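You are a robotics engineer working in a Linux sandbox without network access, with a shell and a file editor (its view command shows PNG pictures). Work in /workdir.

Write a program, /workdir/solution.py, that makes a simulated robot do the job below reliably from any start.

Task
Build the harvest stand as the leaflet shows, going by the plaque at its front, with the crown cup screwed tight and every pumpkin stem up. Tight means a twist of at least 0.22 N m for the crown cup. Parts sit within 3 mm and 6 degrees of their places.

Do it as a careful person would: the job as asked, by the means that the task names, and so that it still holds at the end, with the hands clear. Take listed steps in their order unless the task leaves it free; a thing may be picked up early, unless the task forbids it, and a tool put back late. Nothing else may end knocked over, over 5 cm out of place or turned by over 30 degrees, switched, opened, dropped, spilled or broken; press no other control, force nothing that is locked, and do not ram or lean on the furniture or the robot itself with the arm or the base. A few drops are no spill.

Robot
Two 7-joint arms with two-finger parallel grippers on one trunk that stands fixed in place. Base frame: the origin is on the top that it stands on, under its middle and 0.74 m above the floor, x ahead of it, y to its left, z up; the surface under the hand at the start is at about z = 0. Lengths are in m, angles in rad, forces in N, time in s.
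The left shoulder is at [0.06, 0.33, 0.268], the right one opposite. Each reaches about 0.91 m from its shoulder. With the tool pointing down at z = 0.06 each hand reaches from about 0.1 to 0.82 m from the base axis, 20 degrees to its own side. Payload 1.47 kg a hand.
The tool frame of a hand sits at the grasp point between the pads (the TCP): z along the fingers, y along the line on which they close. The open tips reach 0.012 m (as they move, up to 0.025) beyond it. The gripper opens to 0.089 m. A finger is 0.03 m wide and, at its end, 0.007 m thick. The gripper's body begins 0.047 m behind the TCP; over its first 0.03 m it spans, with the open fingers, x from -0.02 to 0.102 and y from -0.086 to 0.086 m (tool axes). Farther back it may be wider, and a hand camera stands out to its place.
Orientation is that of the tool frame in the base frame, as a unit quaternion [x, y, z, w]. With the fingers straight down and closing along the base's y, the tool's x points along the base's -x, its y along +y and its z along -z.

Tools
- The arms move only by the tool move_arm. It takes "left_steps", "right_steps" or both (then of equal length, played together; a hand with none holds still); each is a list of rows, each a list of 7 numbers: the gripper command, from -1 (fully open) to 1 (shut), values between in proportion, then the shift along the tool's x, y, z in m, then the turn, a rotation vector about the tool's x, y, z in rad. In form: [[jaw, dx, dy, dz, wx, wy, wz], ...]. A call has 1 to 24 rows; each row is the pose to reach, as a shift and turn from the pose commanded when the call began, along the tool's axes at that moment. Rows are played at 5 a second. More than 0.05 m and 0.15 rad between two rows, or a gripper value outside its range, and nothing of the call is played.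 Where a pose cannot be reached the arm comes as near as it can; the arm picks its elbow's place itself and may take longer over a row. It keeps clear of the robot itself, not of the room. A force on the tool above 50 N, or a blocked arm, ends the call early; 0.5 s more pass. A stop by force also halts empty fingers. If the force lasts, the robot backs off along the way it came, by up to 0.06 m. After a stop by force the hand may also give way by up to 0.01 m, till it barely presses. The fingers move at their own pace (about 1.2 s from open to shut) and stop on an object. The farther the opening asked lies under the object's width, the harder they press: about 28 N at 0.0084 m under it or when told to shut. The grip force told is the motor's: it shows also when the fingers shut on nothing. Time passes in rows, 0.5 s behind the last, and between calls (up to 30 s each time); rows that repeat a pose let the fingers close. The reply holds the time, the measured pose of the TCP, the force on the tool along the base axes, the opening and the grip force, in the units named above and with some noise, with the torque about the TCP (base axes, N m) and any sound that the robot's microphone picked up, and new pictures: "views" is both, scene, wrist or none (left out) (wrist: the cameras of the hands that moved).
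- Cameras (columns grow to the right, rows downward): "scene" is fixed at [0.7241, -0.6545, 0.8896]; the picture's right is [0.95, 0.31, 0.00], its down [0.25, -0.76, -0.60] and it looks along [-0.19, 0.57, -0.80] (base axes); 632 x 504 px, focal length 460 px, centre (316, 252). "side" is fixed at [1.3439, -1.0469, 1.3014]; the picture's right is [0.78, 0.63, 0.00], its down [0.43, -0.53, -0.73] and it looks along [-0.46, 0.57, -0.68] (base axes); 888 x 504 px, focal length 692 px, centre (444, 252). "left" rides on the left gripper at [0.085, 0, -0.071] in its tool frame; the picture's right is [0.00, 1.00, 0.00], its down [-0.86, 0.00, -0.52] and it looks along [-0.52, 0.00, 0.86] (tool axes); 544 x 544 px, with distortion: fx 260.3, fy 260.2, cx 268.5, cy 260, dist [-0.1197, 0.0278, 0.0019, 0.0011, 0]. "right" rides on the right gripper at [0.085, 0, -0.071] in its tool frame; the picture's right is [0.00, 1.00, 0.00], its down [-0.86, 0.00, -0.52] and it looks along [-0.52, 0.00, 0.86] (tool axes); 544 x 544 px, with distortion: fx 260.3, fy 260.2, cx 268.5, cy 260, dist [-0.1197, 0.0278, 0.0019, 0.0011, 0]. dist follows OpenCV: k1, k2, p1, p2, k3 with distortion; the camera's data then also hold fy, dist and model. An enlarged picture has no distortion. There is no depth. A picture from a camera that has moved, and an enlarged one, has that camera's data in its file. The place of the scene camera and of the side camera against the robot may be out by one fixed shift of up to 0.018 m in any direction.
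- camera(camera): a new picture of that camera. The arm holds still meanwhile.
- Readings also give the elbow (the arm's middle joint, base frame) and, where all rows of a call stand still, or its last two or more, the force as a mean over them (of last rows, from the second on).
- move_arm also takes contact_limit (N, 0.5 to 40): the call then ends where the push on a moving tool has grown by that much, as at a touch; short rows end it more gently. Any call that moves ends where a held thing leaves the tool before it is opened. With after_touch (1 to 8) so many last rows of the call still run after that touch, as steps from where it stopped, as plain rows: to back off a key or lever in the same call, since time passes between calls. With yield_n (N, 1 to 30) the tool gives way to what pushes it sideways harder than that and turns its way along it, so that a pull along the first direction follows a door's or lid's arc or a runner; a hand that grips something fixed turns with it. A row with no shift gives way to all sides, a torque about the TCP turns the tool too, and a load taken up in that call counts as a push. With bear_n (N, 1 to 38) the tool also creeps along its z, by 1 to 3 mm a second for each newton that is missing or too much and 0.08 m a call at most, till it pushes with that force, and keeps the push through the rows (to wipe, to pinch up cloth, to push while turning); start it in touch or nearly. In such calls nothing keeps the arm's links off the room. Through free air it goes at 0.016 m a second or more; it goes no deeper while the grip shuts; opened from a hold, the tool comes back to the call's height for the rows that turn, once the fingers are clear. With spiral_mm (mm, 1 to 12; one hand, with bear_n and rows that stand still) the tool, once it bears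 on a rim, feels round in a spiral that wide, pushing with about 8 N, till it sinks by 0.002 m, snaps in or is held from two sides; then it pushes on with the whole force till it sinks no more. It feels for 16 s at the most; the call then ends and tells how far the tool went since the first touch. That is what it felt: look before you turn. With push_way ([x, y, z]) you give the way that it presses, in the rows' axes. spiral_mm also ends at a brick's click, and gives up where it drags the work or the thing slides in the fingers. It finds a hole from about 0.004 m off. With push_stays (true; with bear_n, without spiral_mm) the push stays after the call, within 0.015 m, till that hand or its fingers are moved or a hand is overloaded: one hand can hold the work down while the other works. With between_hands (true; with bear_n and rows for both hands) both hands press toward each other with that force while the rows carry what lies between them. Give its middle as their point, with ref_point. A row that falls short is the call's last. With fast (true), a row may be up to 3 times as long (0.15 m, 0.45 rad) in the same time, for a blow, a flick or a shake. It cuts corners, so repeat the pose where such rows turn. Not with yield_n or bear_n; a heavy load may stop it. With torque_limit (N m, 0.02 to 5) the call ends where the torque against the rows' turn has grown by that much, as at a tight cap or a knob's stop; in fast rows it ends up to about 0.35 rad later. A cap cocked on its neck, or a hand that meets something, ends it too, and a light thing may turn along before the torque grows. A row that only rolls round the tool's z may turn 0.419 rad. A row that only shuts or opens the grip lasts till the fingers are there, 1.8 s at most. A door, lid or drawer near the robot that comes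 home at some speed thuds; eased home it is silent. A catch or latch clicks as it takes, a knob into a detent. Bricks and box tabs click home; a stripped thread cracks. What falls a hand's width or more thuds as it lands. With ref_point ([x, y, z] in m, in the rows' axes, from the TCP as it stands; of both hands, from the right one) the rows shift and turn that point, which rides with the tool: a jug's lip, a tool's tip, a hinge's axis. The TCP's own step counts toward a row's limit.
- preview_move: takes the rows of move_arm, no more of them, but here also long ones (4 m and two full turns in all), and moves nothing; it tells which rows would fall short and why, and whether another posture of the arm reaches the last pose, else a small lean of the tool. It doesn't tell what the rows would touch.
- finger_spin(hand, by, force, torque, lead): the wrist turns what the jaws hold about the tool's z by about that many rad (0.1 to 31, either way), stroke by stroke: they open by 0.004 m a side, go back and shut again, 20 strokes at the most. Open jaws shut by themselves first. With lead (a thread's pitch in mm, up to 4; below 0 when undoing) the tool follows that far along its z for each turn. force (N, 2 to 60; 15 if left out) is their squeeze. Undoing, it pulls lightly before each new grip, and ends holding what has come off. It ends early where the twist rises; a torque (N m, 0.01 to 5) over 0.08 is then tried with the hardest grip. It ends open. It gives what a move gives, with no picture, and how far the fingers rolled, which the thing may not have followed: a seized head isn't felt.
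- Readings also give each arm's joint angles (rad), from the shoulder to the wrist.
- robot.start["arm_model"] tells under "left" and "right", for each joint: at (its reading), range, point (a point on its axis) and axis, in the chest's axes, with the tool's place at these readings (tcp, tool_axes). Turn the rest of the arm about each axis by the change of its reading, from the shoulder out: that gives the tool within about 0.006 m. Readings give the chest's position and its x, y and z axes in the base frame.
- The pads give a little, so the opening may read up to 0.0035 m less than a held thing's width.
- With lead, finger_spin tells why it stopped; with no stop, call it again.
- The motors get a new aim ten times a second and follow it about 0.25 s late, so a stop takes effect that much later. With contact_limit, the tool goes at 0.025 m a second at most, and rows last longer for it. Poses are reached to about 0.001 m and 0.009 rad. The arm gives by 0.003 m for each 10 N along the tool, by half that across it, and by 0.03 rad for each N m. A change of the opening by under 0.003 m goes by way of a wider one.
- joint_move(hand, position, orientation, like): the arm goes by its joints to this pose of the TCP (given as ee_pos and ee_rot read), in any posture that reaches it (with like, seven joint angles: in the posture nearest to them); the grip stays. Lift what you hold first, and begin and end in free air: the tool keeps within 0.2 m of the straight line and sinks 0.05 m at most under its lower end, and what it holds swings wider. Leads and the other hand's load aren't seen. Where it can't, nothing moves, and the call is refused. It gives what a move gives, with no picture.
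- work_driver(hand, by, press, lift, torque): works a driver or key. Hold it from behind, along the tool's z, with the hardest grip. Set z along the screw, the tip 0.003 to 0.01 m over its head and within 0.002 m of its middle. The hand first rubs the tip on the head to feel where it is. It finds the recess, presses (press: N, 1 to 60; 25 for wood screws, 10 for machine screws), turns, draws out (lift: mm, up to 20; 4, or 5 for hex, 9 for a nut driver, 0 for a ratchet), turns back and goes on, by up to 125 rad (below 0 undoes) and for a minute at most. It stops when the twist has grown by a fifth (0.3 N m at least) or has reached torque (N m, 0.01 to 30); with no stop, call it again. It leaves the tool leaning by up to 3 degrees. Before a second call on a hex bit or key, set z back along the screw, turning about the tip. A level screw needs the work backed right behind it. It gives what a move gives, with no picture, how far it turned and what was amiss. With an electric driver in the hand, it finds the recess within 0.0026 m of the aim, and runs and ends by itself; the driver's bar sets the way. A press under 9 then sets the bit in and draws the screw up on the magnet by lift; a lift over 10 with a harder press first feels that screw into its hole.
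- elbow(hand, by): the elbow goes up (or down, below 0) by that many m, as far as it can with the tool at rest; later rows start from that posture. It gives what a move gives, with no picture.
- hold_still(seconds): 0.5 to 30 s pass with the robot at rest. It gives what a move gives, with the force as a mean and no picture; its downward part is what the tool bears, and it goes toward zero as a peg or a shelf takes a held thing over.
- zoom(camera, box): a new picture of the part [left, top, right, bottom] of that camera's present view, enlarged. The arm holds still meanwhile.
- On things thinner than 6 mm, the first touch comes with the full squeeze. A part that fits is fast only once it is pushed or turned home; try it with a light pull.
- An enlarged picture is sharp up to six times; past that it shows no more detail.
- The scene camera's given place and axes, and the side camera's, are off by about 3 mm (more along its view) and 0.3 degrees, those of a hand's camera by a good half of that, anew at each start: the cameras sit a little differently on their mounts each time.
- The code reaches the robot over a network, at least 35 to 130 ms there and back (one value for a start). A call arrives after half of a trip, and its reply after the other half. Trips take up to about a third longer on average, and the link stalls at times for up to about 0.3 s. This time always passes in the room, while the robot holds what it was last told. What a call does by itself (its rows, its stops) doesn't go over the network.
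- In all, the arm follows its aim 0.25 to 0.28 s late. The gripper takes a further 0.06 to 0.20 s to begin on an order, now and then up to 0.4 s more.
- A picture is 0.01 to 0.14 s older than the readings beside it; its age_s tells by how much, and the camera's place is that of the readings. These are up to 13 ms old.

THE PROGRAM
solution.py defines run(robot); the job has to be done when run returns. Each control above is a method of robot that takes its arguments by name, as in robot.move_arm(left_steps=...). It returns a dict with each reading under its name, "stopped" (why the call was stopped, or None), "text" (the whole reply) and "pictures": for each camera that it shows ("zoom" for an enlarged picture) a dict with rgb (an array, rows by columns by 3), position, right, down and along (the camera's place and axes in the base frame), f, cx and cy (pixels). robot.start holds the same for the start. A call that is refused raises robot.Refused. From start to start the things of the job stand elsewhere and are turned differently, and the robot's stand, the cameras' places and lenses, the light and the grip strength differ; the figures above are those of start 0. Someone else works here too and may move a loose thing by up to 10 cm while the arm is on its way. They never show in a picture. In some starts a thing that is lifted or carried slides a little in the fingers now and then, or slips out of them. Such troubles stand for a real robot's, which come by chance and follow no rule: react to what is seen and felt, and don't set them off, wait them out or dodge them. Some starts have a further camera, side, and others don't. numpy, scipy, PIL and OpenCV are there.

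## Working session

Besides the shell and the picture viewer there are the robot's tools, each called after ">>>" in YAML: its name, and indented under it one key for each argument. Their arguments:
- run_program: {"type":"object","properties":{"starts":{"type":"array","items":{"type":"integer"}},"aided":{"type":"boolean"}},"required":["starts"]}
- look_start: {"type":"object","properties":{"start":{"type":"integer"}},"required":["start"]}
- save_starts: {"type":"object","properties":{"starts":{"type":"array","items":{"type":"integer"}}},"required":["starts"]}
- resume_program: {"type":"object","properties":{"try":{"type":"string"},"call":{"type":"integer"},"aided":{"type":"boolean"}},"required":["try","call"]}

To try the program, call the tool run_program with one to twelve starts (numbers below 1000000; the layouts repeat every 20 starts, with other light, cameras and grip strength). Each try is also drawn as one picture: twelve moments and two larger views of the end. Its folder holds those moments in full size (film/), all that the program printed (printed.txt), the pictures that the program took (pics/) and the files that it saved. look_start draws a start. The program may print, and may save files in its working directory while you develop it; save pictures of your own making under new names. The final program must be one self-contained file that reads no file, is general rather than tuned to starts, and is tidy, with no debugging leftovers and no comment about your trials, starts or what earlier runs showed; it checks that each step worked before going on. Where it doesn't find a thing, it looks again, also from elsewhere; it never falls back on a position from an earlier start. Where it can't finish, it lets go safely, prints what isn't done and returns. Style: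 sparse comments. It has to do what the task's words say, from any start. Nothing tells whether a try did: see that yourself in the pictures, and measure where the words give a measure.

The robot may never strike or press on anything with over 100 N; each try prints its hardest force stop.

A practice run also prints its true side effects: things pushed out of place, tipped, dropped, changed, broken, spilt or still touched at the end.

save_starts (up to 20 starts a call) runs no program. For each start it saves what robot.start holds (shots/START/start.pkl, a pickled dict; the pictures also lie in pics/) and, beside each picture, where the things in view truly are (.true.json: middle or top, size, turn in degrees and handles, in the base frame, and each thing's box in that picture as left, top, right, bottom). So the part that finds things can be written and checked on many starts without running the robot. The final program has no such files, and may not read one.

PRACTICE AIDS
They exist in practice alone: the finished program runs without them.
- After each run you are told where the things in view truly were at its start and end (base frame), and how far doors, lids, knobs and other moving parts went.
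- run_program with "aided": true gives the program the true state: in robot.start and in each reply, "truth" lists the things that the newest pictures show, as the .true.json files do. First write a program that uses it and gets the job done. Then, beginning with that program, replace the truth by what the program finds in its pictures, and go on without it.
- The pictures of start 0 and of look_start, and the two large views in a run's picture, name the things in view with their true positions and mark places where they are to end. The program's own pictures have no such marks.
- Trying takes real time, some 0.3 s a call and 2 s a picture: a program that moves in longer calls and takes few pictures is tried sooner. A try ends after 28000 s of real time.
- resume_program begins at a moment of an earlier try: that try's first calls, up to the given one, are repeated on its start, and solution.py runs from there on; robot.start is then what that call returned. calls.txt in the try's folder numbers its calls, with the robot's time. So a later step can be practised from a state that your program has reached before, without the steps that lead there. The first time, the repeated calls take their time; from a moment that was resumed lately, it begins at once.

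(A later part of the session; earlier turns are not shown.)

View /workdir/dev/z.jpg

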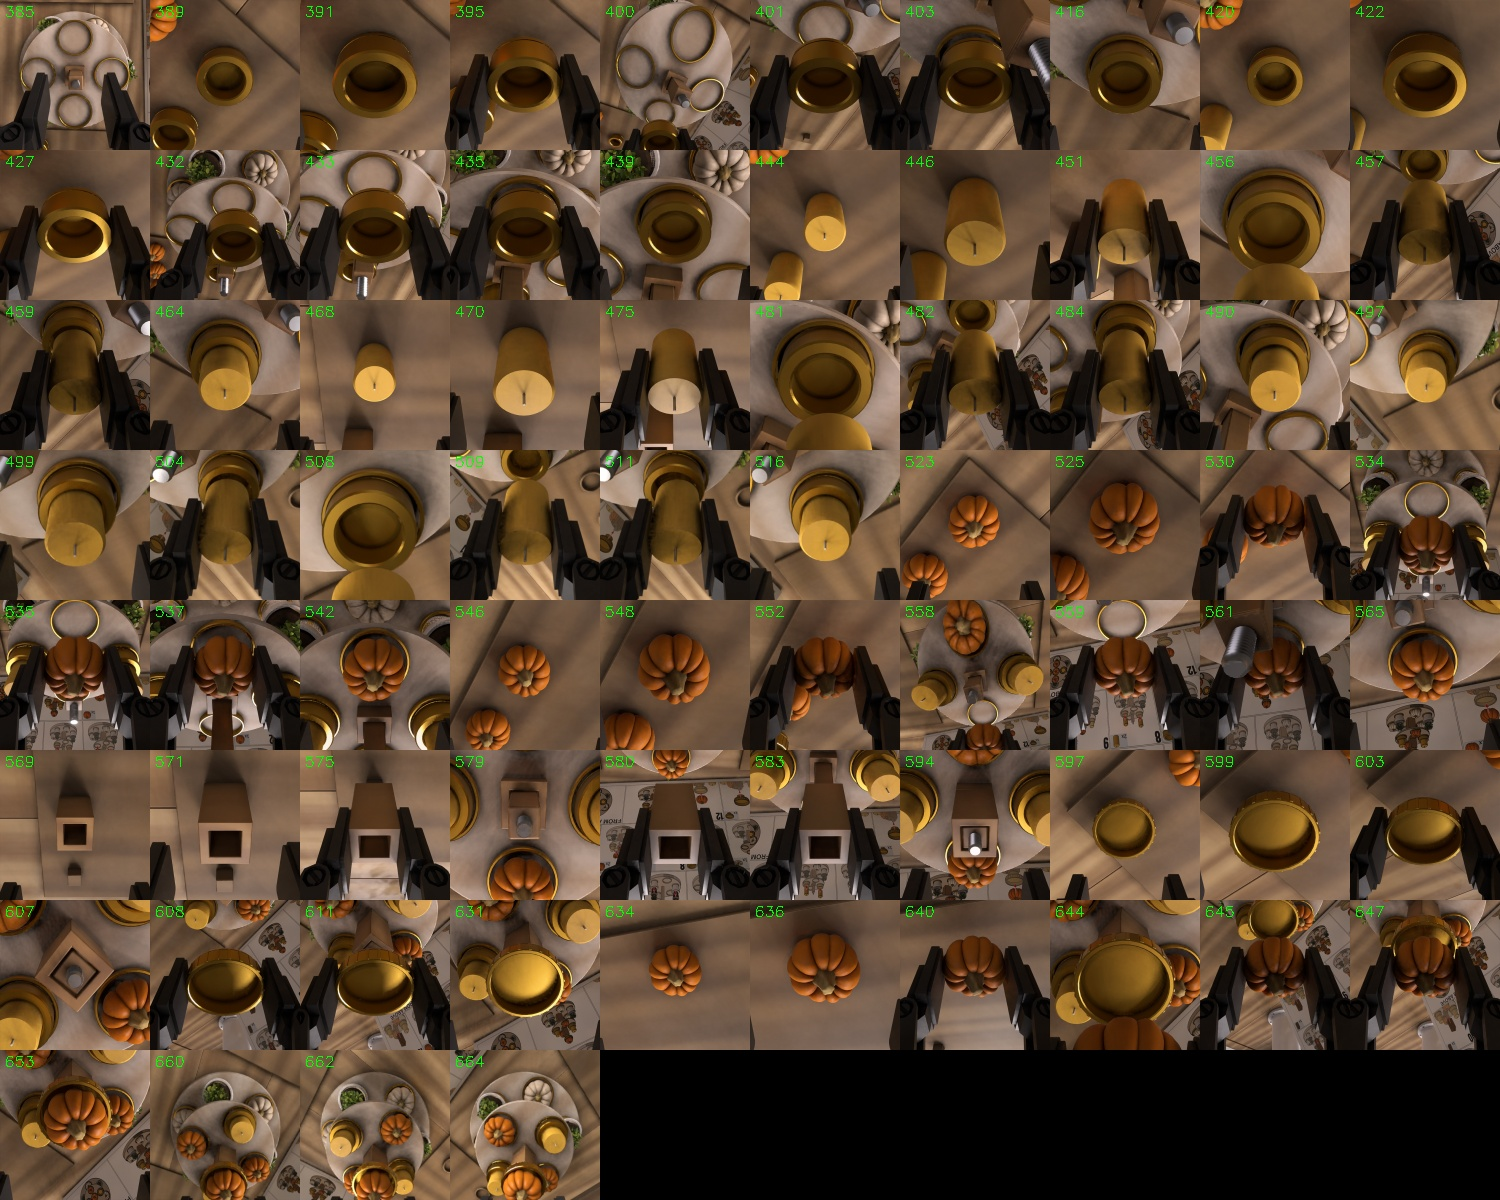

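```bash
cd /workdir; wc -l src/*; cat src/2_kit.py; cat src/5_plan.py
```

```text
  102 src/1_geom.py
  106 src/2_kit.py
  556 src/3_view.py
  192 src/4_arm.py
   91 src/5_plan.py
  354 src/6_bench.py
  531 src/7_job.py
 1932 total
# ---------------------------------------------------------------- the kit

MAT_TOP = 0.008
BASE_TOP = 0.024
POST_TOP, STUD_TOP = 0.1911, 0.206
BORE = 0.00875
LEANS = (0.0, -0.13, -0.26, 0.17, 0.33, 0.48)


@dataclass(frozen=True, eq=False)
class Kind:
    """A part's shape, in a frame at the middle of its foot."""
    name: str
    radius: float
    height: float
    solids: tuple          # convex pieces, as vertices
    skin: str = "grey"     # the colour that it has from all sides
    rims: tuple = ()       # closed edges that show from above
    soles: tuple = ()      # and from below
    rings: tuple = ()      # brass rings: bearing, distance, mean radius
    ring_wall: float = 0.0
    ring_height: float = 0.0
    marks: tuple = ()      # colours and points that have them when it stands, the main colour first
    crest: tuple = ()      # such marks that tell its top from its bottom
    crest_from: float = 0.2  # least cosine between its axis and a view that shows the crest
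    ribs: tuple = ()       # meridians along which creases may run
    floor: float = 0.0     # height at which other parts stand on or in it
    width: float = 0.0     # between the pads
    pinch: float = 0.0     # height at which the pads hold it
    tilts: tuple = LEANS   # leans of the hand that suit it
    grain: float = 0.001   # how far its true outline may stray from this shape
    doubt: float = 0.38    # the rating that other things may get when they are taken for it
    is_square: bool = False

    @cached_property
    def hull(self):
        return np.vstack([*self.solids, circle(self.radius, 0)] if self.rings else self.solids)

    @cached_property
    def middle(self):
        return self.hull[:, 2].max() / 2 * UP

    @property
    def least_match(self):
        """The share of its outline that has to match; a crest that shows is evidence by itself."""
        return 0.3 if self.crest else 0.45


def pumpkin(name, skin, stem_colour, radius, bulge, height, stem, pinch, marks, **more):
    def profile(angles, sink):
        return zip(radius - bulge + (bulge - sink) * np.cos(angles), height / 2 + (height / 2 - sink) * np.sin(angles))

    ribs = np.stack([circle(r, z) for r, z in profile(np.linspace(-1.75, 1.75, 15), 0.0015)], 1)
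    crest = ((stem_colour, circle(0.004, height - 0.001, 8)), (skin, circle(0.013, height - 0.001, 12)))
    return Kind(name, radius, height + stem, (lathe(*profile(np.linspace(-PI / 2, PI / 2, 13), 0.0)),), skin,
                marks=marks, crest=crest, ribs=tuple(ribs), width=2 * radius, pinch=pinch, grain=0.002, **more)


def spacer(name, width, height, pinch, tilts):
    half = width / 2 - 0.0003
    return Kind(name, 0.707 * width, height, (prism(half, 0, height),), "brown",
                rims=(square(half, height), square(BORE, height)), soles=(square(half, 0), square(BORE, 0)),
                marks=(("wood", circle(width / 4 + 0.006, height, 12)), ("hole", circle(0.005, height, 8))),
                width=width, pinch=pinch, tilts=tilts, doubt=0.62, is_square=True)


BASE = Kind("stand base", 0.119, BASE_TOP,
            (prism(0.00775, BASE_TOP, POST_TOP), lathe((0.00375, POST_TOP), (0.00375, 0.2052), (0.003, STUD_TOP))),
            rims=(circle(0.003, STUD_TOP),), floor=BASE_TOP, ring_wall=0.00245, ring_height=0.0056,
            rings=tuple((k * PI / 3, 0.085, 0.02195 if k % 2 else 0.02895) for k in range(6)))
POT = Kind("thumb pot", 0.026, 0.046,
           (lathe((0.0175, 0), (0.025, 0.0385)), lathe((0.026, 0.0385), (0.026, 0.045), (0.025, 0.046))),
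           rims=(circle(0.0225, 0.046),), soles=(circle(0.0175, 0),), floor=0.005, width=0.052, pinch=0.040, doubt=0.6,
           marks=(("pale", circle(0.024, 0.045, 12)), ("grey", circle(0.007, 0.042, 8)),
                  ("grey", circle(0.002, 0.042, 4))))
PLUG = Kind("thyme plug", 0.021, 0.081, (lathe((0.0135, 0), (0.0147, 0.002), (0.0206, 0.0438)),), "dark",
            rims=(circle(0.0179, 0.0475), circle(0.0206, 0.0438)), width=0.0412, pinch=0.048, doubt=0.32,
            marks=(("green", circle(0.009, 0.072, 12)),), crest=(("green", circle(0.011, 0.068, 24)),), crest_from=-0.6)
WHITE = pumpkin("white pumpkin", "grey", "olive", 0.026, 0.0145, 0.0368, 0.006, 0.022,
                (("pale", circle(0.018, 0.028, 12)), ("stem", circle(0.002, 0.040, 4))), doubt=0.25)
LONG = spacer("long spacer", 0.036, 0.095, 0.081, (0.7,))
DECK = Kind("round deck", 0.082, 0.012, (prism(0.0137, 0.008, 0.024),),
            rims=(square(0.0137, 0.024), square(BORE, 0.024)), floor=0.008, ring_wall=0.002, ring_height=0.0047,
            rings=tuple((k * PI / 2, 0.0545, 0.0247) for k in range(4)),
            width=0.028, pinch=0.0225, tilts=(0.5,), doubt=0.5, is_square=True)
CUP = Kind("candle cup", 0.0225, 0.022,
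           (lathe((0.020, 0), (0.0223, 0.0036), (0.0223, 0.0205), (0.0213, 0.022)),), "yellow",
           rims=(circle(0.0167, 0.022), circle(0.0213, 0.022)), floor=0.004, width=0.045, pinch=0.020, doubt=0.52,
           soles=(circle(0.0208, 0),), marks=(("yellow", circle(0.0195, 0.021, 16)),))
CANDLE = Kind("candle", 0.015, 0.046,
              (lathe((0.0135, 0), (0.015, 0.0015), (0.015, 0.044), (0.0135, 0.046)),), "yellow",
              rims=(circle(0.0135, 0.046),), soles=(circle(0.0135, 0),), width=0.030, pinch=0.036, doubt=0.48,
              marks=(("yellow", circle(0.011, 0.015, 8)), ("wax", circle(0.010, 0.045, 8))),
              crest=(("thin", np.outer((0.050, 0.0515, 0.053), UP)),), crest_from=-0.15)
ORANGE = pumpkin("orange pumpkin", "orange", "not orange", 0.0218, 0.0098, 0.0307, 0.009, 0.023,
                 (("orange", circle(0.016, 0.020, 16)),))
SHORT = spacer("short spacer", 0.028, 0.050, 0.044, (0.0, 0.25, 0.5, 0.7))
CROWN = Kind("crown cup", 0.0275, 0.031,
             (lathe((0.0133, 0), (0.0133, 0.015)), lathe((0.022, 0.015), (0.0271, 0.0205), (0.0271, 0.030))), "yellow",
             rims=(circle(0.0243, 0.031),), soles=(circle(0.0133, 0),), floor=0.0205, width=0.055, pinch=0.026,
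             tilts=(0.0, 0.25, 0.5), doubt=0.48,
             marks=(("yellow", np.vstack([circle(0.025, 0.029, 16), circle(0.01, 0.029, 4)])),))
ON_POST = (LONG, DECK, SHORT, CROWN)
KIT = {DECK: 1, POT: 3, PLUG: 3, WHITE: 3, ORANGE: 3, CANDLE: 2, CROWN: 1, CUP: 2, LONG: 1, SHORT: 1}


# ---------------------------------------------------------------- keeping clear

WRIST = circle(0.05, -0.05, 8)
MAST = (-0.03, 0.0, 0.07, 0.0, 1.0)
TABLE = (0.0, 0.0, 2.0, 0.0, MAT_TOP)


@dataclass(eq=False)
class Part:
    kind: Kind
    pose: np.ndarray
    support: "Part" = None

    @property
    def foot(self):
        return self.pose[:3, 3]

    @property
    def fallen(self):
        return self.pose[2, 2] < np.cos(0.18)

    def cylinders(self):
        """Upright cylinders (x, y, radius, bottom, top) that hold the part."""
        if self.fallen:
            heights = apply(self.pose, self.kind.hull)[:, 2]
            spine = apply(self.pose, np.outer(np.linspace(0.014, self.kind.height - 0.014, 4), UP))
            return [(x, y, self.kind.radius, heights.min(), heights.max()) for x, y, _ in spine]
        x, y, z = self.foot
        body = [(x, y, self.kind.radius, z, z + self.kind.height)]
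        if self.kind is BASE:
            return body + [(x, y, 0.010, z, z + POST_TOP), (x, y, 0.004, z, z + STUD_TOP)]
        return body + [(x, y, 0.018, z, z + 0.024)] * (self.kind is DECK)


def bounds(kind, T, margin=0.0):
    return apply(T, lathe((kind.radius + margin, -margin / 2), (kind.radius + margin, kind.height + margin / 2)))


@cache
def hand_points(gap):
    """Points over the hand, its camera and the wrist, in the tool frame."""
    boxes = [*gripper_boxes(gap),
             ([-0.030, -0.052, -0.11], [0.030, 0.052, -0.09]), ([-0.056, -0.020, -0.11], [-0.030, 0.020, -0.08]),
             ([0.074, -0.013, -0.09], [0.108, 0.013, -0.062]), ([0.045, -0.006, -0.10], [0.060, 0.006, -0.09])]
    clouds = [lathe((0.041, -0.13), (0.045, -0.17), (0.05, -0.21), (0.05, -0.28))[::3]]
    for low, high in boxes:
        axes = [np.linspace(a, b, int((b - a) / 0.025) + 2) for a, b in zip(low, high)]
        clouds.append(np.stack(np.meshgrid(*axes), -1).reshape(-1, 3))
    return np.vstack(clouds)


def clearance(points, cylinders):
    c = np.array(cylinders)
    aside = norm(points[:, None, :2] - c[:, :2]) - c[:, 2]
    return np.maximum(aside, points[:, 2:] - c[:, 4]).min()


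def ceiling(points, cylinders, margin):
    c = np.array(cylinders)
    return ((norm(points[:, None, :2] - c[:, :2]) < c[:, 2] + margin) * c[:, 4]).max(1)


class Clutter:
    """A height map of what stands about and is not of the kit, such as the leaflet."""
    STEP, CORNER, SIZE = 0.01, np.array([-0.4, -1.0]), 200

    def __init__(self, points, parts):
        points = points[(points[:, 2] > 0.03) & (points[:, 2] < 0.3)]
        for part in parts:
            points = points[norm((points - part.foot)[:, :2]) > part.kind.radius + 0.03]
        heights, counts = np.zeros((2, self.SIZE, self.SIZE))
        np.maximum.at(heights, self.cells(points), points[:, 2])
        np.add.at(counts, self.cells(points), 1)
        flanks = -2.5 * np.maximum(norm(ground_grid([0, 0], 0.12, self.STEP, 0.0)) - 0.025, 0)
        self.heights = grey_dilation(heights * (counts > 5), structure=flanks)

    def cells(self, points):
        return tuple(np.clip(np.round((points[:, :2] - self.CORNER) / self.STEP).astype(int), 0, self.SIZE - 1).T)

    def at(self, points):
        return self.heights[self.cells(points)]


def cheapest(options):
    return min(options, key=lambda option: option[0])


def grip_pose(kind, foot, yaw, tilt):
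    return hand_pose(foot + (kind.pinch + 0.01 * abs(tilt)) * UP, yaw, tilt) @ pose([0, 0, -PAD])
```

```bash
cd /workdir; sed -n 1,420p src/7_job.py
```

```text
# ---------------------------------------------------------------- the job

ATTEMPTS = 30
RIGHTING_TILTS = np.linspace(-0.6, 1.1, 13)
PLAY = 0.001
NUDGE = 0.05
PITCH_MM = 1.25
TIGHTENING, PROOF = 0.45, 0.27      # N m: asked of the wrist, and then to be measured on the cup


@dataclass(eq=False)
class Step:
    """A place of the leaflet: seat is in the frame of the part under it, which is met entry above the seat."""
    kind: Kind
    under: "Step" = None
    seat: np.ndarray = None
    entry: float = 0.0
    part: Part = None
    tries: int = 0
    failed_picks: int = 0

    @property
    def support(self):
        return self.under.part

    @property
    def ideal(self):
        return (self.support.pose if self.under.kind in (BASE, CROWN) else self.under.ideal) @ pose(self.seat)

    @property
    def goal(self):
        """The seat, with its play used to make up for the errors of the parts under it."""
        seat = self.support.pose @ pose(self.seat)
        error = (self.ideal - seat)[:3, 3] * [1, 1, 0]
        return pose(unit(error) * min(norm(error), PLAY * self.has_play)) @ seat

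    @property
    def has_play(self):
        return self.kind not in (PLUG, *ON_POST)


def leaflet(base):
    """The steps of the leaflet in their order; the rings are counted from the plaque."""
    def in_rings(kind, plate, first):
        return [Step(kind, plate, distance * heading(bearing) + plate.kind.floor * UP, plate.kind.ring_height)
                for bearing, distance, _ in plate.kind.rings[first::2]]

    def inside(kind, holders):
        return [Step(kind, h, h.kind.floor * UP, h.kind.height - h.kind.floor) for h in holders]

    def on_post(kind, z):
        return [Step(kind, base, z * UP, (STUD_TOP if kind is CROWN else POST_TOP) - z)]

    pots, deck, crown = in_rings(POT, base, 1), on_post(DECK, 0.119), on_post(CROWN, 0.1925)
    cups = in_rings(CUP, deck[0], 1)
    return (pots + inside(PLUG, pots) + in_rings(WHITE, base, 0) + on_post(LONG, BASE_TOP) + deck
            + cups + inside(CANDLE, cups) + in_rings(ORANGE, deck[0], 0)
            + on_post(SHORT, 0.143) + crown + inside(ORANGE, crown))


class Builder(Bench):
    def __init__(self, robot):
        super().__init__(robot)
        self.steps = leaflet(Step(BASE))
        self.busy = None
        self.reviewed = False
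        self.failed_grips = 0
        self.tightness = 0.0

    # ---- choosing a grip

    def best_yaw(self, arm, part, T, tilt, spare, rise):
        """The cost and the hand's yaw for holding the part where it stands at T."""
        kind, foot = part.kind, T[:3, 3]
        body = hand_points(kind.width + spare)
        cylinders = [c for c in self.obstacles(part)
                     if c[4] > foot[2] + 0.012 and (norm(c[:2] - foot[:2]) > 0.01 or c[2] < 0.012)]
        yaws = yaw_of(T) + np.arange(0, 2 * PI, PI / 2 if kind.is_square else PI / 18)
        return min((self.awkwardness(arm, grip_pose(kind, foot, yaw, tilt), body, cylinders, rise)
                    + 0.1 * abs(wrap(yaw - arm.bearing(foot))), yaw) for yaw in yaws)

    def plan(self, part, step):
        """The arm, its tilt and its yaws at both ends that suit a step best."""
        options = []
        for arm, tilt in product(self.arms, part.kind.tilts):
            pick_cost, pick_yaw = self.best_yaw(arm, part, part.pose, tilt, 0.022, 0.12)
            place_cost, place_yaw = self.best_yaw(arm, part, step.goal, tilt, 0.012, step.entry + 0.05)
            cost = pick_cost + place_cost + 2 * abs(tilt) + norm((part.foot - arm.shoulder)[:2])
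            options.append((cost, arm, tilt, pick_yaw, place_yaw))
        return cheapest(options)[1:]

    def plan_spot(self, arm, part, tilt):
        """The cost, a place where a part has stood and the hand's yaw for setting this one down there."""
        def cost(spot, yaw):
            if_it_topples = min(arm.strain(raised(grip_pose(kind, spot, yaw, -0.35), 0.05)), 3)
            return self.awkwardness(arm, grip_pose(kind, spot, yaw, tilt), body, cylinders, 0.1) + if_it_topples

        kind, cylinders = part.kind, self.obstacles(part)
        body = hand_points(kind.width + 0.02)
        cramped = [max(kind.radius + 0.02 - clearance(spot[None] - UP, cylinders), 0) / 0.005 for spot in self.spots]
        options = [(crowding ** 2 + cost(spot, yaw), spot, yaw)
                   for crowding, spot in zip(cramped, self.spots) if crowding < min(cramped) + 2
                   for yaw in np.arange(0, 2 * PI, PI / 9)]
        return cheapest(options)

    def plan_righting(self, part):
        """The arm, grip, width and final tilt that get a stray part into the clear, and as upright as can be."""
        kind, axis = part.kind, part.pose[:3, 2]
        hull = apply(part.pose, np.vstack([kind.hull, kind.height * UP]))
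        centre = apply(part.pose, min(kind.pinch, kind.middle[2] + 0.013) * UP)
        ground = self.obstacles(part) + [TABLE]
        tall = [c for c in ground if c[4] > centre[2] + 0.08]
        side = min(part.pose[:3, :2].T, key=lambda v: abs(v[2])) if kind.is_square else np.cross(UP, axis)
        yaws = np.arctan2(side[1], side[0]) + np.arange(0, 2 * PI, PI / 2 if kind.is_square else PI / 12)
        options = []
        for arm in self.arms:
            end_costs = np.array([self.plan_spot(arm, part, tilt)[0] for tilt in RIGHTING_TILTS])
            for yaw, tilt in product(yaws, RIGHTING_TILTS):
                across = heading(yaw + PI / 2)
                width, skew = np.ptp(hull @ across), np.arcsin(min(abs(axis @ across), 1))
                middle = centre + ((hull @ across).min() + width / 2 - centre @ across) * across
                grip = hand_pose(middle, yaw, tilt) @ pose([0, 0, -PAD])
                body = np.vstack([hand_points(width), hand_points(width + 0.014)])
                points = apply(grip, body)
                lift = max((ceiling(points, ground, 0.001) + 0.002 - points[:, 2]).max(), 0)
                lean = np.arctan2(axis @ heading(yaw), axis[2]) + tilt - RIGHTING_TILTS
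                costs = np.minimum(end_costs, 30) + 14 * ramp(np.arccos(np.cos(lean) * np.cos(skew)), 0.1, PI) ** 0.5
                cost = (costs.min() + (lift / 0.007) ** 2 + 8 * np.sin(2 * skew) ** 2 + 99 * (width > OPEN - 0.012)
                        + self.awkwardness(arm, grip, body, tall, 0.1) + 0.5 * abs(tilt))
                options.append((cost, arm, raised(grip, min(lift, 0.02)), width, RIGHTING_TILTS[costs.argmin()]))
        dbg("   righting cost", float(min(o[0] for o in options)))  #DBG
        return cheapest(options)[1:]

    def plan_levelling(self, deck):
        """Likewise for the deck, which can be held by its hub alone."""
        body = hand_points(DECK.width + 0.014)
        tall = [c for c in self.obstacles(deck) if c[4] > deck.foot[2] + 0.012]
        options = []
        for arm, tilt in product(self.arms, (-0.4, 0.0, 0.5)):
            end_cost = self.plan_spot(arm, deck, tilt)[0]
            for quarter in range(4):
                grip = deck.pose @ grip_pose(DECK, 0 * UP, quarter * PI / 2, tilt)
                cost = end_cost + self.awkwardness(arm, grip, body, tall, 0.1) + 10 * grip[2, 2]
                options.append((cost, arm, grip, DECK.width, tilt))
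        return cheapest(options)[1:]

    def plan_nudge(self, part):
        """The arm and both ends of a push with shut fingers that takes a part away from its neighbours."""
        hull, middle = apply(part.pose, part.kind.hull), apply(part.pose, part.kind.middle)
        ground = self.obstacles(part) + [TABLE]
        walls = [c for c in ground if c[4] > hull[:, 2].min() + 0.012 and c[3] < hull[:, 2].max()] + [MAST]
        tall = [c for c in ground if c[4] > middle[2] + 0.08]
        body, options = hand_points(0.0), []
        for bearing in np.arange(0, 2 * PI, PI / 12):
            way = heading(bearing)
            behind = ((middle - bounds(part.kind, part.pose)) @ way).max() + 0.02
            room = [clearance(hull - UP + s * way, walls) for s in np.linspace(0, NUDGE, 4)]
            merit = (150 * min(room[-1], 0.035) + 600 * (min(room) - room[0])
                     - 20 * norm((self.spots - middle - NUDGE * way)[:, :2]).min())
            for arm, quarter, tilt in product(self.arms, range(4), (0.0, 0.6)):
                start = hand_pose(middle - behind * way, bearing + quarter * PI / 2, tilt) @ pose([0, 0, -0.018])
                end = pose((NUDGE + 0.01) * way) @ start
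                points = np.vstack([apply(T, body) for T in (start, *between(start, end, 4))])
                lift = max((ceiling(points, ground, 0.003) + 0.003 - points[:, 2]).max(), 0)
                cost = (lift / 0.005) ** 2 + sum(self.awkwardness(arm, T, body, tall, 0.1) for T in (start, end))
                options.append((cost + tilt - merit, arm, raised(start, lift), raised(end, lift)))
        dbg("   nudge cost", float(min(o[0] for o in options)))  #DBG
        return cheapest(options)[1:]

    # ---- handling

    def measure_held(self, arm):
        """Measures how the part lies between the fingers."""
        kind = self.held.kind
        view = arm.look(bounds(kind, arm.tool @ self.in_hand, 0.016))
        T, _ = find_held(view, kind, view.tool @ self.in_hand)
        change = inverse(view.tool @ self.in_hand) @ T  #DBG
        dbg("   held", change[:3, 3] * 1000, np.degrees(turn_of(change)), _, arm.gap * 1000)  #DBG
        self.in_hand = inverse(view.tool) @ T

    def pick(self, arm, part, yaw, tilt):
        kind, turn = part.kind, yaw - yaw_of(part.pose)
        hold = grip_pose(kind, 0 * UP, turn, tilt)
        hover = kind.height - kind.pinch + 0.028 + 0.012 * (kind is DECK)
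        arm.opening = kind.width + (0.010 if kind is DECK else 0.022)
        self.travel(arm, raised(part.pose @ hold, hover + 0.06))
        part.pose, match = pinpoint([self.look_at(arm, part, 0.03)], kind, part.pose, 0.018)
        dbg("  far", match)  #DBG
        if match > kind.least_match:
            arm.move(raised(part.pose @ hold, hover))
            part.pose, match = pinpoint([self.look_at(arm, part, 0.014)], kind, part.pose)
        dbg("  pick", part.foot * 1000, match)  #DBG
        if match <= kind.least_match:
            raise Trouble(f"the {kind.name} is not where it was")
        arm.move(raised(part.pose @ hold, hover), part.pose @ hold, contact_limit=5)
        arm.grip(kind.width)
        dbg("   gap", arm.gap * 1000, float(arm.read("finger_force")), (inverse(part.pose @ hold) @ arm.tool)[:3, 3] * 1000, arm.read("ft_force"))  #DBG
        self.held, part.support = part, None
        self.in_hand = pose(apply(inverse(arm.tool), part.foot) * [1, 0, 1], -turn_of(hand_pose(UP, 0.0, tilt)))
        arm.move(raised(arm.tool, 0.004), raised(arm.tool, 0.02))
        self.measure_held(arm)

    def sight_support(self, arm, step):
        """Measures the part that is to carry the held one."""
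        support = step.support
        view = self.look_at(arm, support, points=apply(support.pose, POST_END) if step.kind in ON_POST else None)
        T, match = fit([view], support.kind, support.pose, on_table(support.kind) * [0.3, 0.3, 0, 0, 0, 0.05])
        dbg("   support", (apply(T, step.seat) - step.goal[:3, 3])[:2] * 1000, np.degrees(yaw_of(inverse(support.pose) @ T)), match, len(outline(view, support.kind, T)[0]))  #DBG
        if match < 0.42:
            raise Trouble(f"the {support.kind.name} is not where it was")
        self.shift(support, T)

    def lower(self, arm, step, seated):
        """Lowers the held part to its seat, feeling for the bore where it goes over the post."""
        def above():
            return arm.tool[2, 3] - seated[2, 3]

        support, end = step.support, -0.001
        if support.kind in (POT, CROWN):
            lowest = apply(seated, hand_points(arm.gap))[:, 2].min()
            end = max(end, support.foot[2] + support.kind.height + 0.001 - lowest)
        heights = np.r_[np.arange(step.entry - 0.002, end + 0.003, -0.02), end + 0.003, end + 0.001, end, end]
        on_post = step.kind in ON_POST
        arm.play([raised(seated, height) for height in heights], contact_limit=6 if on_post else 4)
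        dbg("   down", (arm.tool - seated)[:3, 3] * 1000, arm.read("ft_force"))  #DBG
        deep_enough = 0.0095 if step.kind is CROWN else end + 0.004
        for _ in range(3 * on_post):
            if above() > deep_enough:
                arm.play([arm.tool] * 3, bear_n=8, spiral_mm=3, push_way=(-arm.tool[2, :3]).tolist())
                dbg("   spiral", (arm.tool - seated)[:3, 3] * 1000, LOG[-1][2]["stopped"])  #DBG
            if above() > deep_enough:
                arm.play([raised(arm.tool, height - above()) for height in heights[-4:]], contact_limit=6)
                dbg("   down", (arm.tool - seated)[:3, 3] * 1000, arm.read("ft_force"))  #DBG
        if above() > deep_enough:
            raise Trouble(f"the {step.kind.name} did not go down to its seat")
        if not on_post:  # corrections are made just off the seat, or they would drag the deck round
            arm.settle(raised(seated, above() + 0.002 * (end < 0)), self.in_hand[:3, 3], 0.0006)

    def place(self, arm, step, yaw):
        part, kind = self.held, step.kind
        turn = upright(0, 0, 0, yaw - yaw_of(step.goal))

        def aim(height):
            return raised(step.goal @ turn @ inverse(self.in_hand), height)

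        aside = 0.13 * heading(yaw + arm.side * PI / 2) if kind is DECK else -0.045 * heading(yaw)
        self.travel(arm, pose(aside * (kind in ON_POST)) @ aim(step.entry + 0.05))
        self.sight_support(arm, step)
        self.measure_held(arm)
        if kind in ON_POST:
            arm.move(aim(step.entry + 0.05), aim(step.entry + 0.02))
        arm.move(aim(step.entry + 0.003), contact_limit=4)
        self.measure_held(arm)
        arm.settle(aim(step.entry + 0.002), self.in_hand[:3, 3], 0.0004 if kind.is_square else 0.0008)
        self.lower(arm, step, aim(0.0))
        if kind is CROWN:
            self.screw(arm, step)
        step.part, part.support, part.pose = part, step.support, step.goal
        self.release(arm)

    def release(self, arm):
        kind = self.held.kind
        arm.set_opening(max(kind.width + 0.012, arm.loaded * (arm.gap + 0.012)))
        self.held = None
        arm.move(raised(arm.tool, 0.02), raised(arm.tool, kind.height - kind.pinch + 0.06 + 0.06 * (kind is DECK)))

    def set_down(self, arm, tilt):
        """Sets the held part down in a free place, from where it has to be found anew."""
        part = self.held
        _, spot, yaw = self.plan_spot(arm, part, tilt)
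        T = hand_pose([0, 0, 0], yaw, tilt)
        lowest = apply(T, np.vstack([apply(self.in_hand, part.kind.hull), hand_points(arm.gap)]))[:, 2].min()
        T = pose(spot - [*apply(T @ self.in_hand, part.kind.middle)[:2], lowest]) @ T
        self.travel(arm, raised(T, 0.08))
        arm.play([raised(T, height) for height in (0.01, 0.004, 0.0, -0.003, -0.003)], contact_limit=4)
        dbg("   set down", spot * 1000, np.degrees([yaw, tilt]), (arm.tool - T)[:3, 3] * 1000, arm.read("ft_force"))  #DBG
        part.pose = arm.tool @ self.in_hand
        self.release(arm)
        self.lose(part)
        found = self.examine(part.kind, part.pose)
        if not found or found.fallen:
            arm.mishaps.append(T)

    def right(self, part):
        """Takes up a part that has fallen or is in the way, and stands it in a free place."""
        arm, grip, width, tilt = self.plan_levelling(part) if part.kind is DECK else self.plan_righting(part)
        dbg("RIGHT", part.kind.name, arm.name, grip[:3, 3] * 1000, np.degrees(hand_angles(grip)), np.degrees(tilt), width * 1000)  #DBG
        self.busy = arm, part
        self.failed_grips += 1
        arm.opening = width + 0.014
        self.travel(arm, raised(grip, 0.14))
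        arm.play([raised(grip, height) for height in (0.03, 0.01, 0.003, 0.0, 0.0)], contact_limit=4)
        dbg("   at", (arm.tool - grip)[:3, 3] * 1000, arm.read("ft_force"))  #DBG
        if arm.tool[2, 3] > grip[2, 3] + 0.012:
            raise arm.mishap(grip, "met something")
        arm.move(raised(arm.tool, 0.001))
        arm.grip(width, 0.005)
        dbg("   gap", arm.gap * 1000, arm.read("ft_force"))  #DBG
        self.held, self.in_hand = part, inverse(arm.tool) @ part.pose
        arm.move(raised(arm.tool, 0.03), contact_limit=12)
        self.failed_grips = 0
        self.set_down(arm, tilt)

    def nudge(self, part):
        """Pushes a part that the fingers cannot get round a little way into the open."""
        arm, start, end = self.plan_nudge(part)
        dbg("NUDGE", part.kind.name, arm.name, start[:3, 3] * 1000, end[:3, 3] * 1000, np.degrees(hand_angles(start)))  #DBG
        self.busy, self.failed_grips = (arm, part), 0
        arm.opening = 0.002
        self.travel(arm, raised(start, 0.14))
        arm.move(start, contact_limit=4)
        arm.play([end], contact_limit=4)
        dbg("   pushed", (arm.tool - start)[:3, 3] * 1000, arm.read("ft_force"))  #DBG
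        free = pose(0.1 * (start - end)[:3, 3]) @ arm.tool
        arm.move(free, raised(free, 0.1))
        self.lose(part)
        self.search(apply(part.pose, part.kind.middle) + (free - start)[:3, 3])

    def screw(self, arm, step):
        """Starts the crown cup on its thread, runs it down, and measures the twist that it then holds."""
        axis = step.goal
        arm.play([axis @ upright(0, 0, 0, -0.1 * k) @ inverse(axis) @ arm.tool for k in range(1, 13)], bear_n=4)
        dbg("   started", (arm.tool @ self.in_hand - axis)[:3, 3] * 1000, LOG[-1][2]["stopped"])  #DBG
        foot = np.r_[axis[:2, 3], axis[2, 3] + 0.007]
        arm.set_opening(CROWN.width + 0.012)
        for _ in range(8):
            with suppress(Trouble):
                arm.swing(grip_pose(CROWN, foot, arm.bearing(foot), 0.0))
                reply = arm.call("finger_spin", hand=arm.name, by=15, lead=PITCH_MM, torque=TIGHTENING)
                dbg("   spin", reply["stopped"], reply.get("fingers rolled"), (arm.tool @ self.in_hand - axis)[:3, 3] * 1000)  #DBG
                foot[2] = max(foot[2] - 0.003, axis[2, 3])
                self.tightness = self.twist(arm) if reply["stopped"] else 0.0
                if self.tightness >= PROOF:
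                    return
        raise GiveUp("the crown cup did not come tight")

    @staticmethod
    def twist(arm):
        """The twist that the crown cup bears, in a grip no harder than needed so that the reading stays calm."""
        for squeeze in (0.006, 0.0075):
            arm.set_opening(CROWN.width - squeeze)
            twists = [0.0, 0.0]
            while len(twists) < 8 and min(twists[-2:]) < PROOF:
                arm.play([arm.tool @ upright(0, 0, 0, 0.02)])
                twists.append(arm.read("ft_torque")[2])
            dbg("   twist", np.array(twists), float(arm.read("finger_force")))  #DBG
            arm.set_opening(CROWN.width + 0.012)
            if min(twists[-2:]) >= PROOF:
                break
        return min(twists[-2:])

    # ---- steps

    def is_done(self, step):
        return step.part in self.parts and step.part.support is not None

    def check(self, step, within):
        """Leaves a part that stands too far from its place to be picked up again."""
        part = step.part
        dbg("   check", part.kind.name, (part.pose - step.goal)[:2, 3] * 1000, np.degrees(yaw_of(inverse(step.goal) @ part.pose)))  #DBG
        if step.has_play and not self.carries(part) and norm((part.pose - step.goal)[:2, 3]) > within:
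            part.support = step.part = None

    def install(self, part, step):
        arm, tilt, pick_yaw, place_yaw = self.plan(part, step)
        dbg(step.kind.name, arm.name, "tilt", tilt, np.degrees(wrap(np.array([pick_yaw, place_yaw]))))  #DBG
        self.busy = arm, part
        step.failed_picks += 1
        self.pick(arm, part, pick_yaw, tilt)
        step.failed_picks = 0
        self.place(arm, step, place_yaw)
        self.inspect(arm, step)

    def inspect(self, arm, step):
        part = step.part
        T, match = pinpoint([self.look_at(arm, part, 0.02)], part.kind, part.pose)
        dbg("   placed", float(match))  #DBG
        if match > part.kind.least_match:
            part.pose = T
        elif step.kind not in ON_POST:
            raise Trouble(f"the {part.kind.name} does not show in its place")
        self.check(step, min(0.0015 + 0.0002 * step.tries, 0.0025))

    def is_turned(self, step):
        if not step.kind.is_square or not self.is_done(step):
            return False
        return abs(wrap(yaw_of(step.part.pose) - yaw_of(step.goal), PI / 2)) > (0.022 if step.kind is DECK else 0.06)

    def square_up(self, step):
        """Brings a part that has turned on the post into line, by pinching it."""
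        part = step.part
        arm, tilt, _, yaw = self.plan(part, step)
        dbg("SQUARE", part.kind.name, arm.name, tilt, np.degrees(yaw))  #DBG
        grip = grip_pose(part.kind, step.goal[:3, 3], yaw, tilt)
        self.busy = arm, part
        arm.opening = part.kind.width + 0.012
        self.travel(arm, raised(grip, step.entry + 0.03))
        arm.move(grip, contact_limit=5)
        arm.settle(grip, PAD * UP, 0.0004)
        arm.grip(part.kind.width)
        self.held, part.pose = part, step.goal
        self.release(arm)
        self.inspect(arm, step)

    def lose(self, part):
        self.parts.remove(part)
        self.set_leads(part.foot)

    def recover(self):
        """Rises clear after a trouble, frees the hand, and looks at how things stand."""
        arm, part = self.busy
        if self.held:
            part.pose = arm.tool @ self.in_hand
        near_stand = self.off_stand(part.foot) < 0.08
        arm.call("hold_still", seconds=1.0)
        if not arm.loaded:
            self.held = None
            arm.set_opening(max(arm.gap, part.kind.width + 0.012))
        arm.play([raised(arm.tool, np.clip(HIGH - arm.tool[2, 3], 0, 0.1))])
        if self.held:
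```

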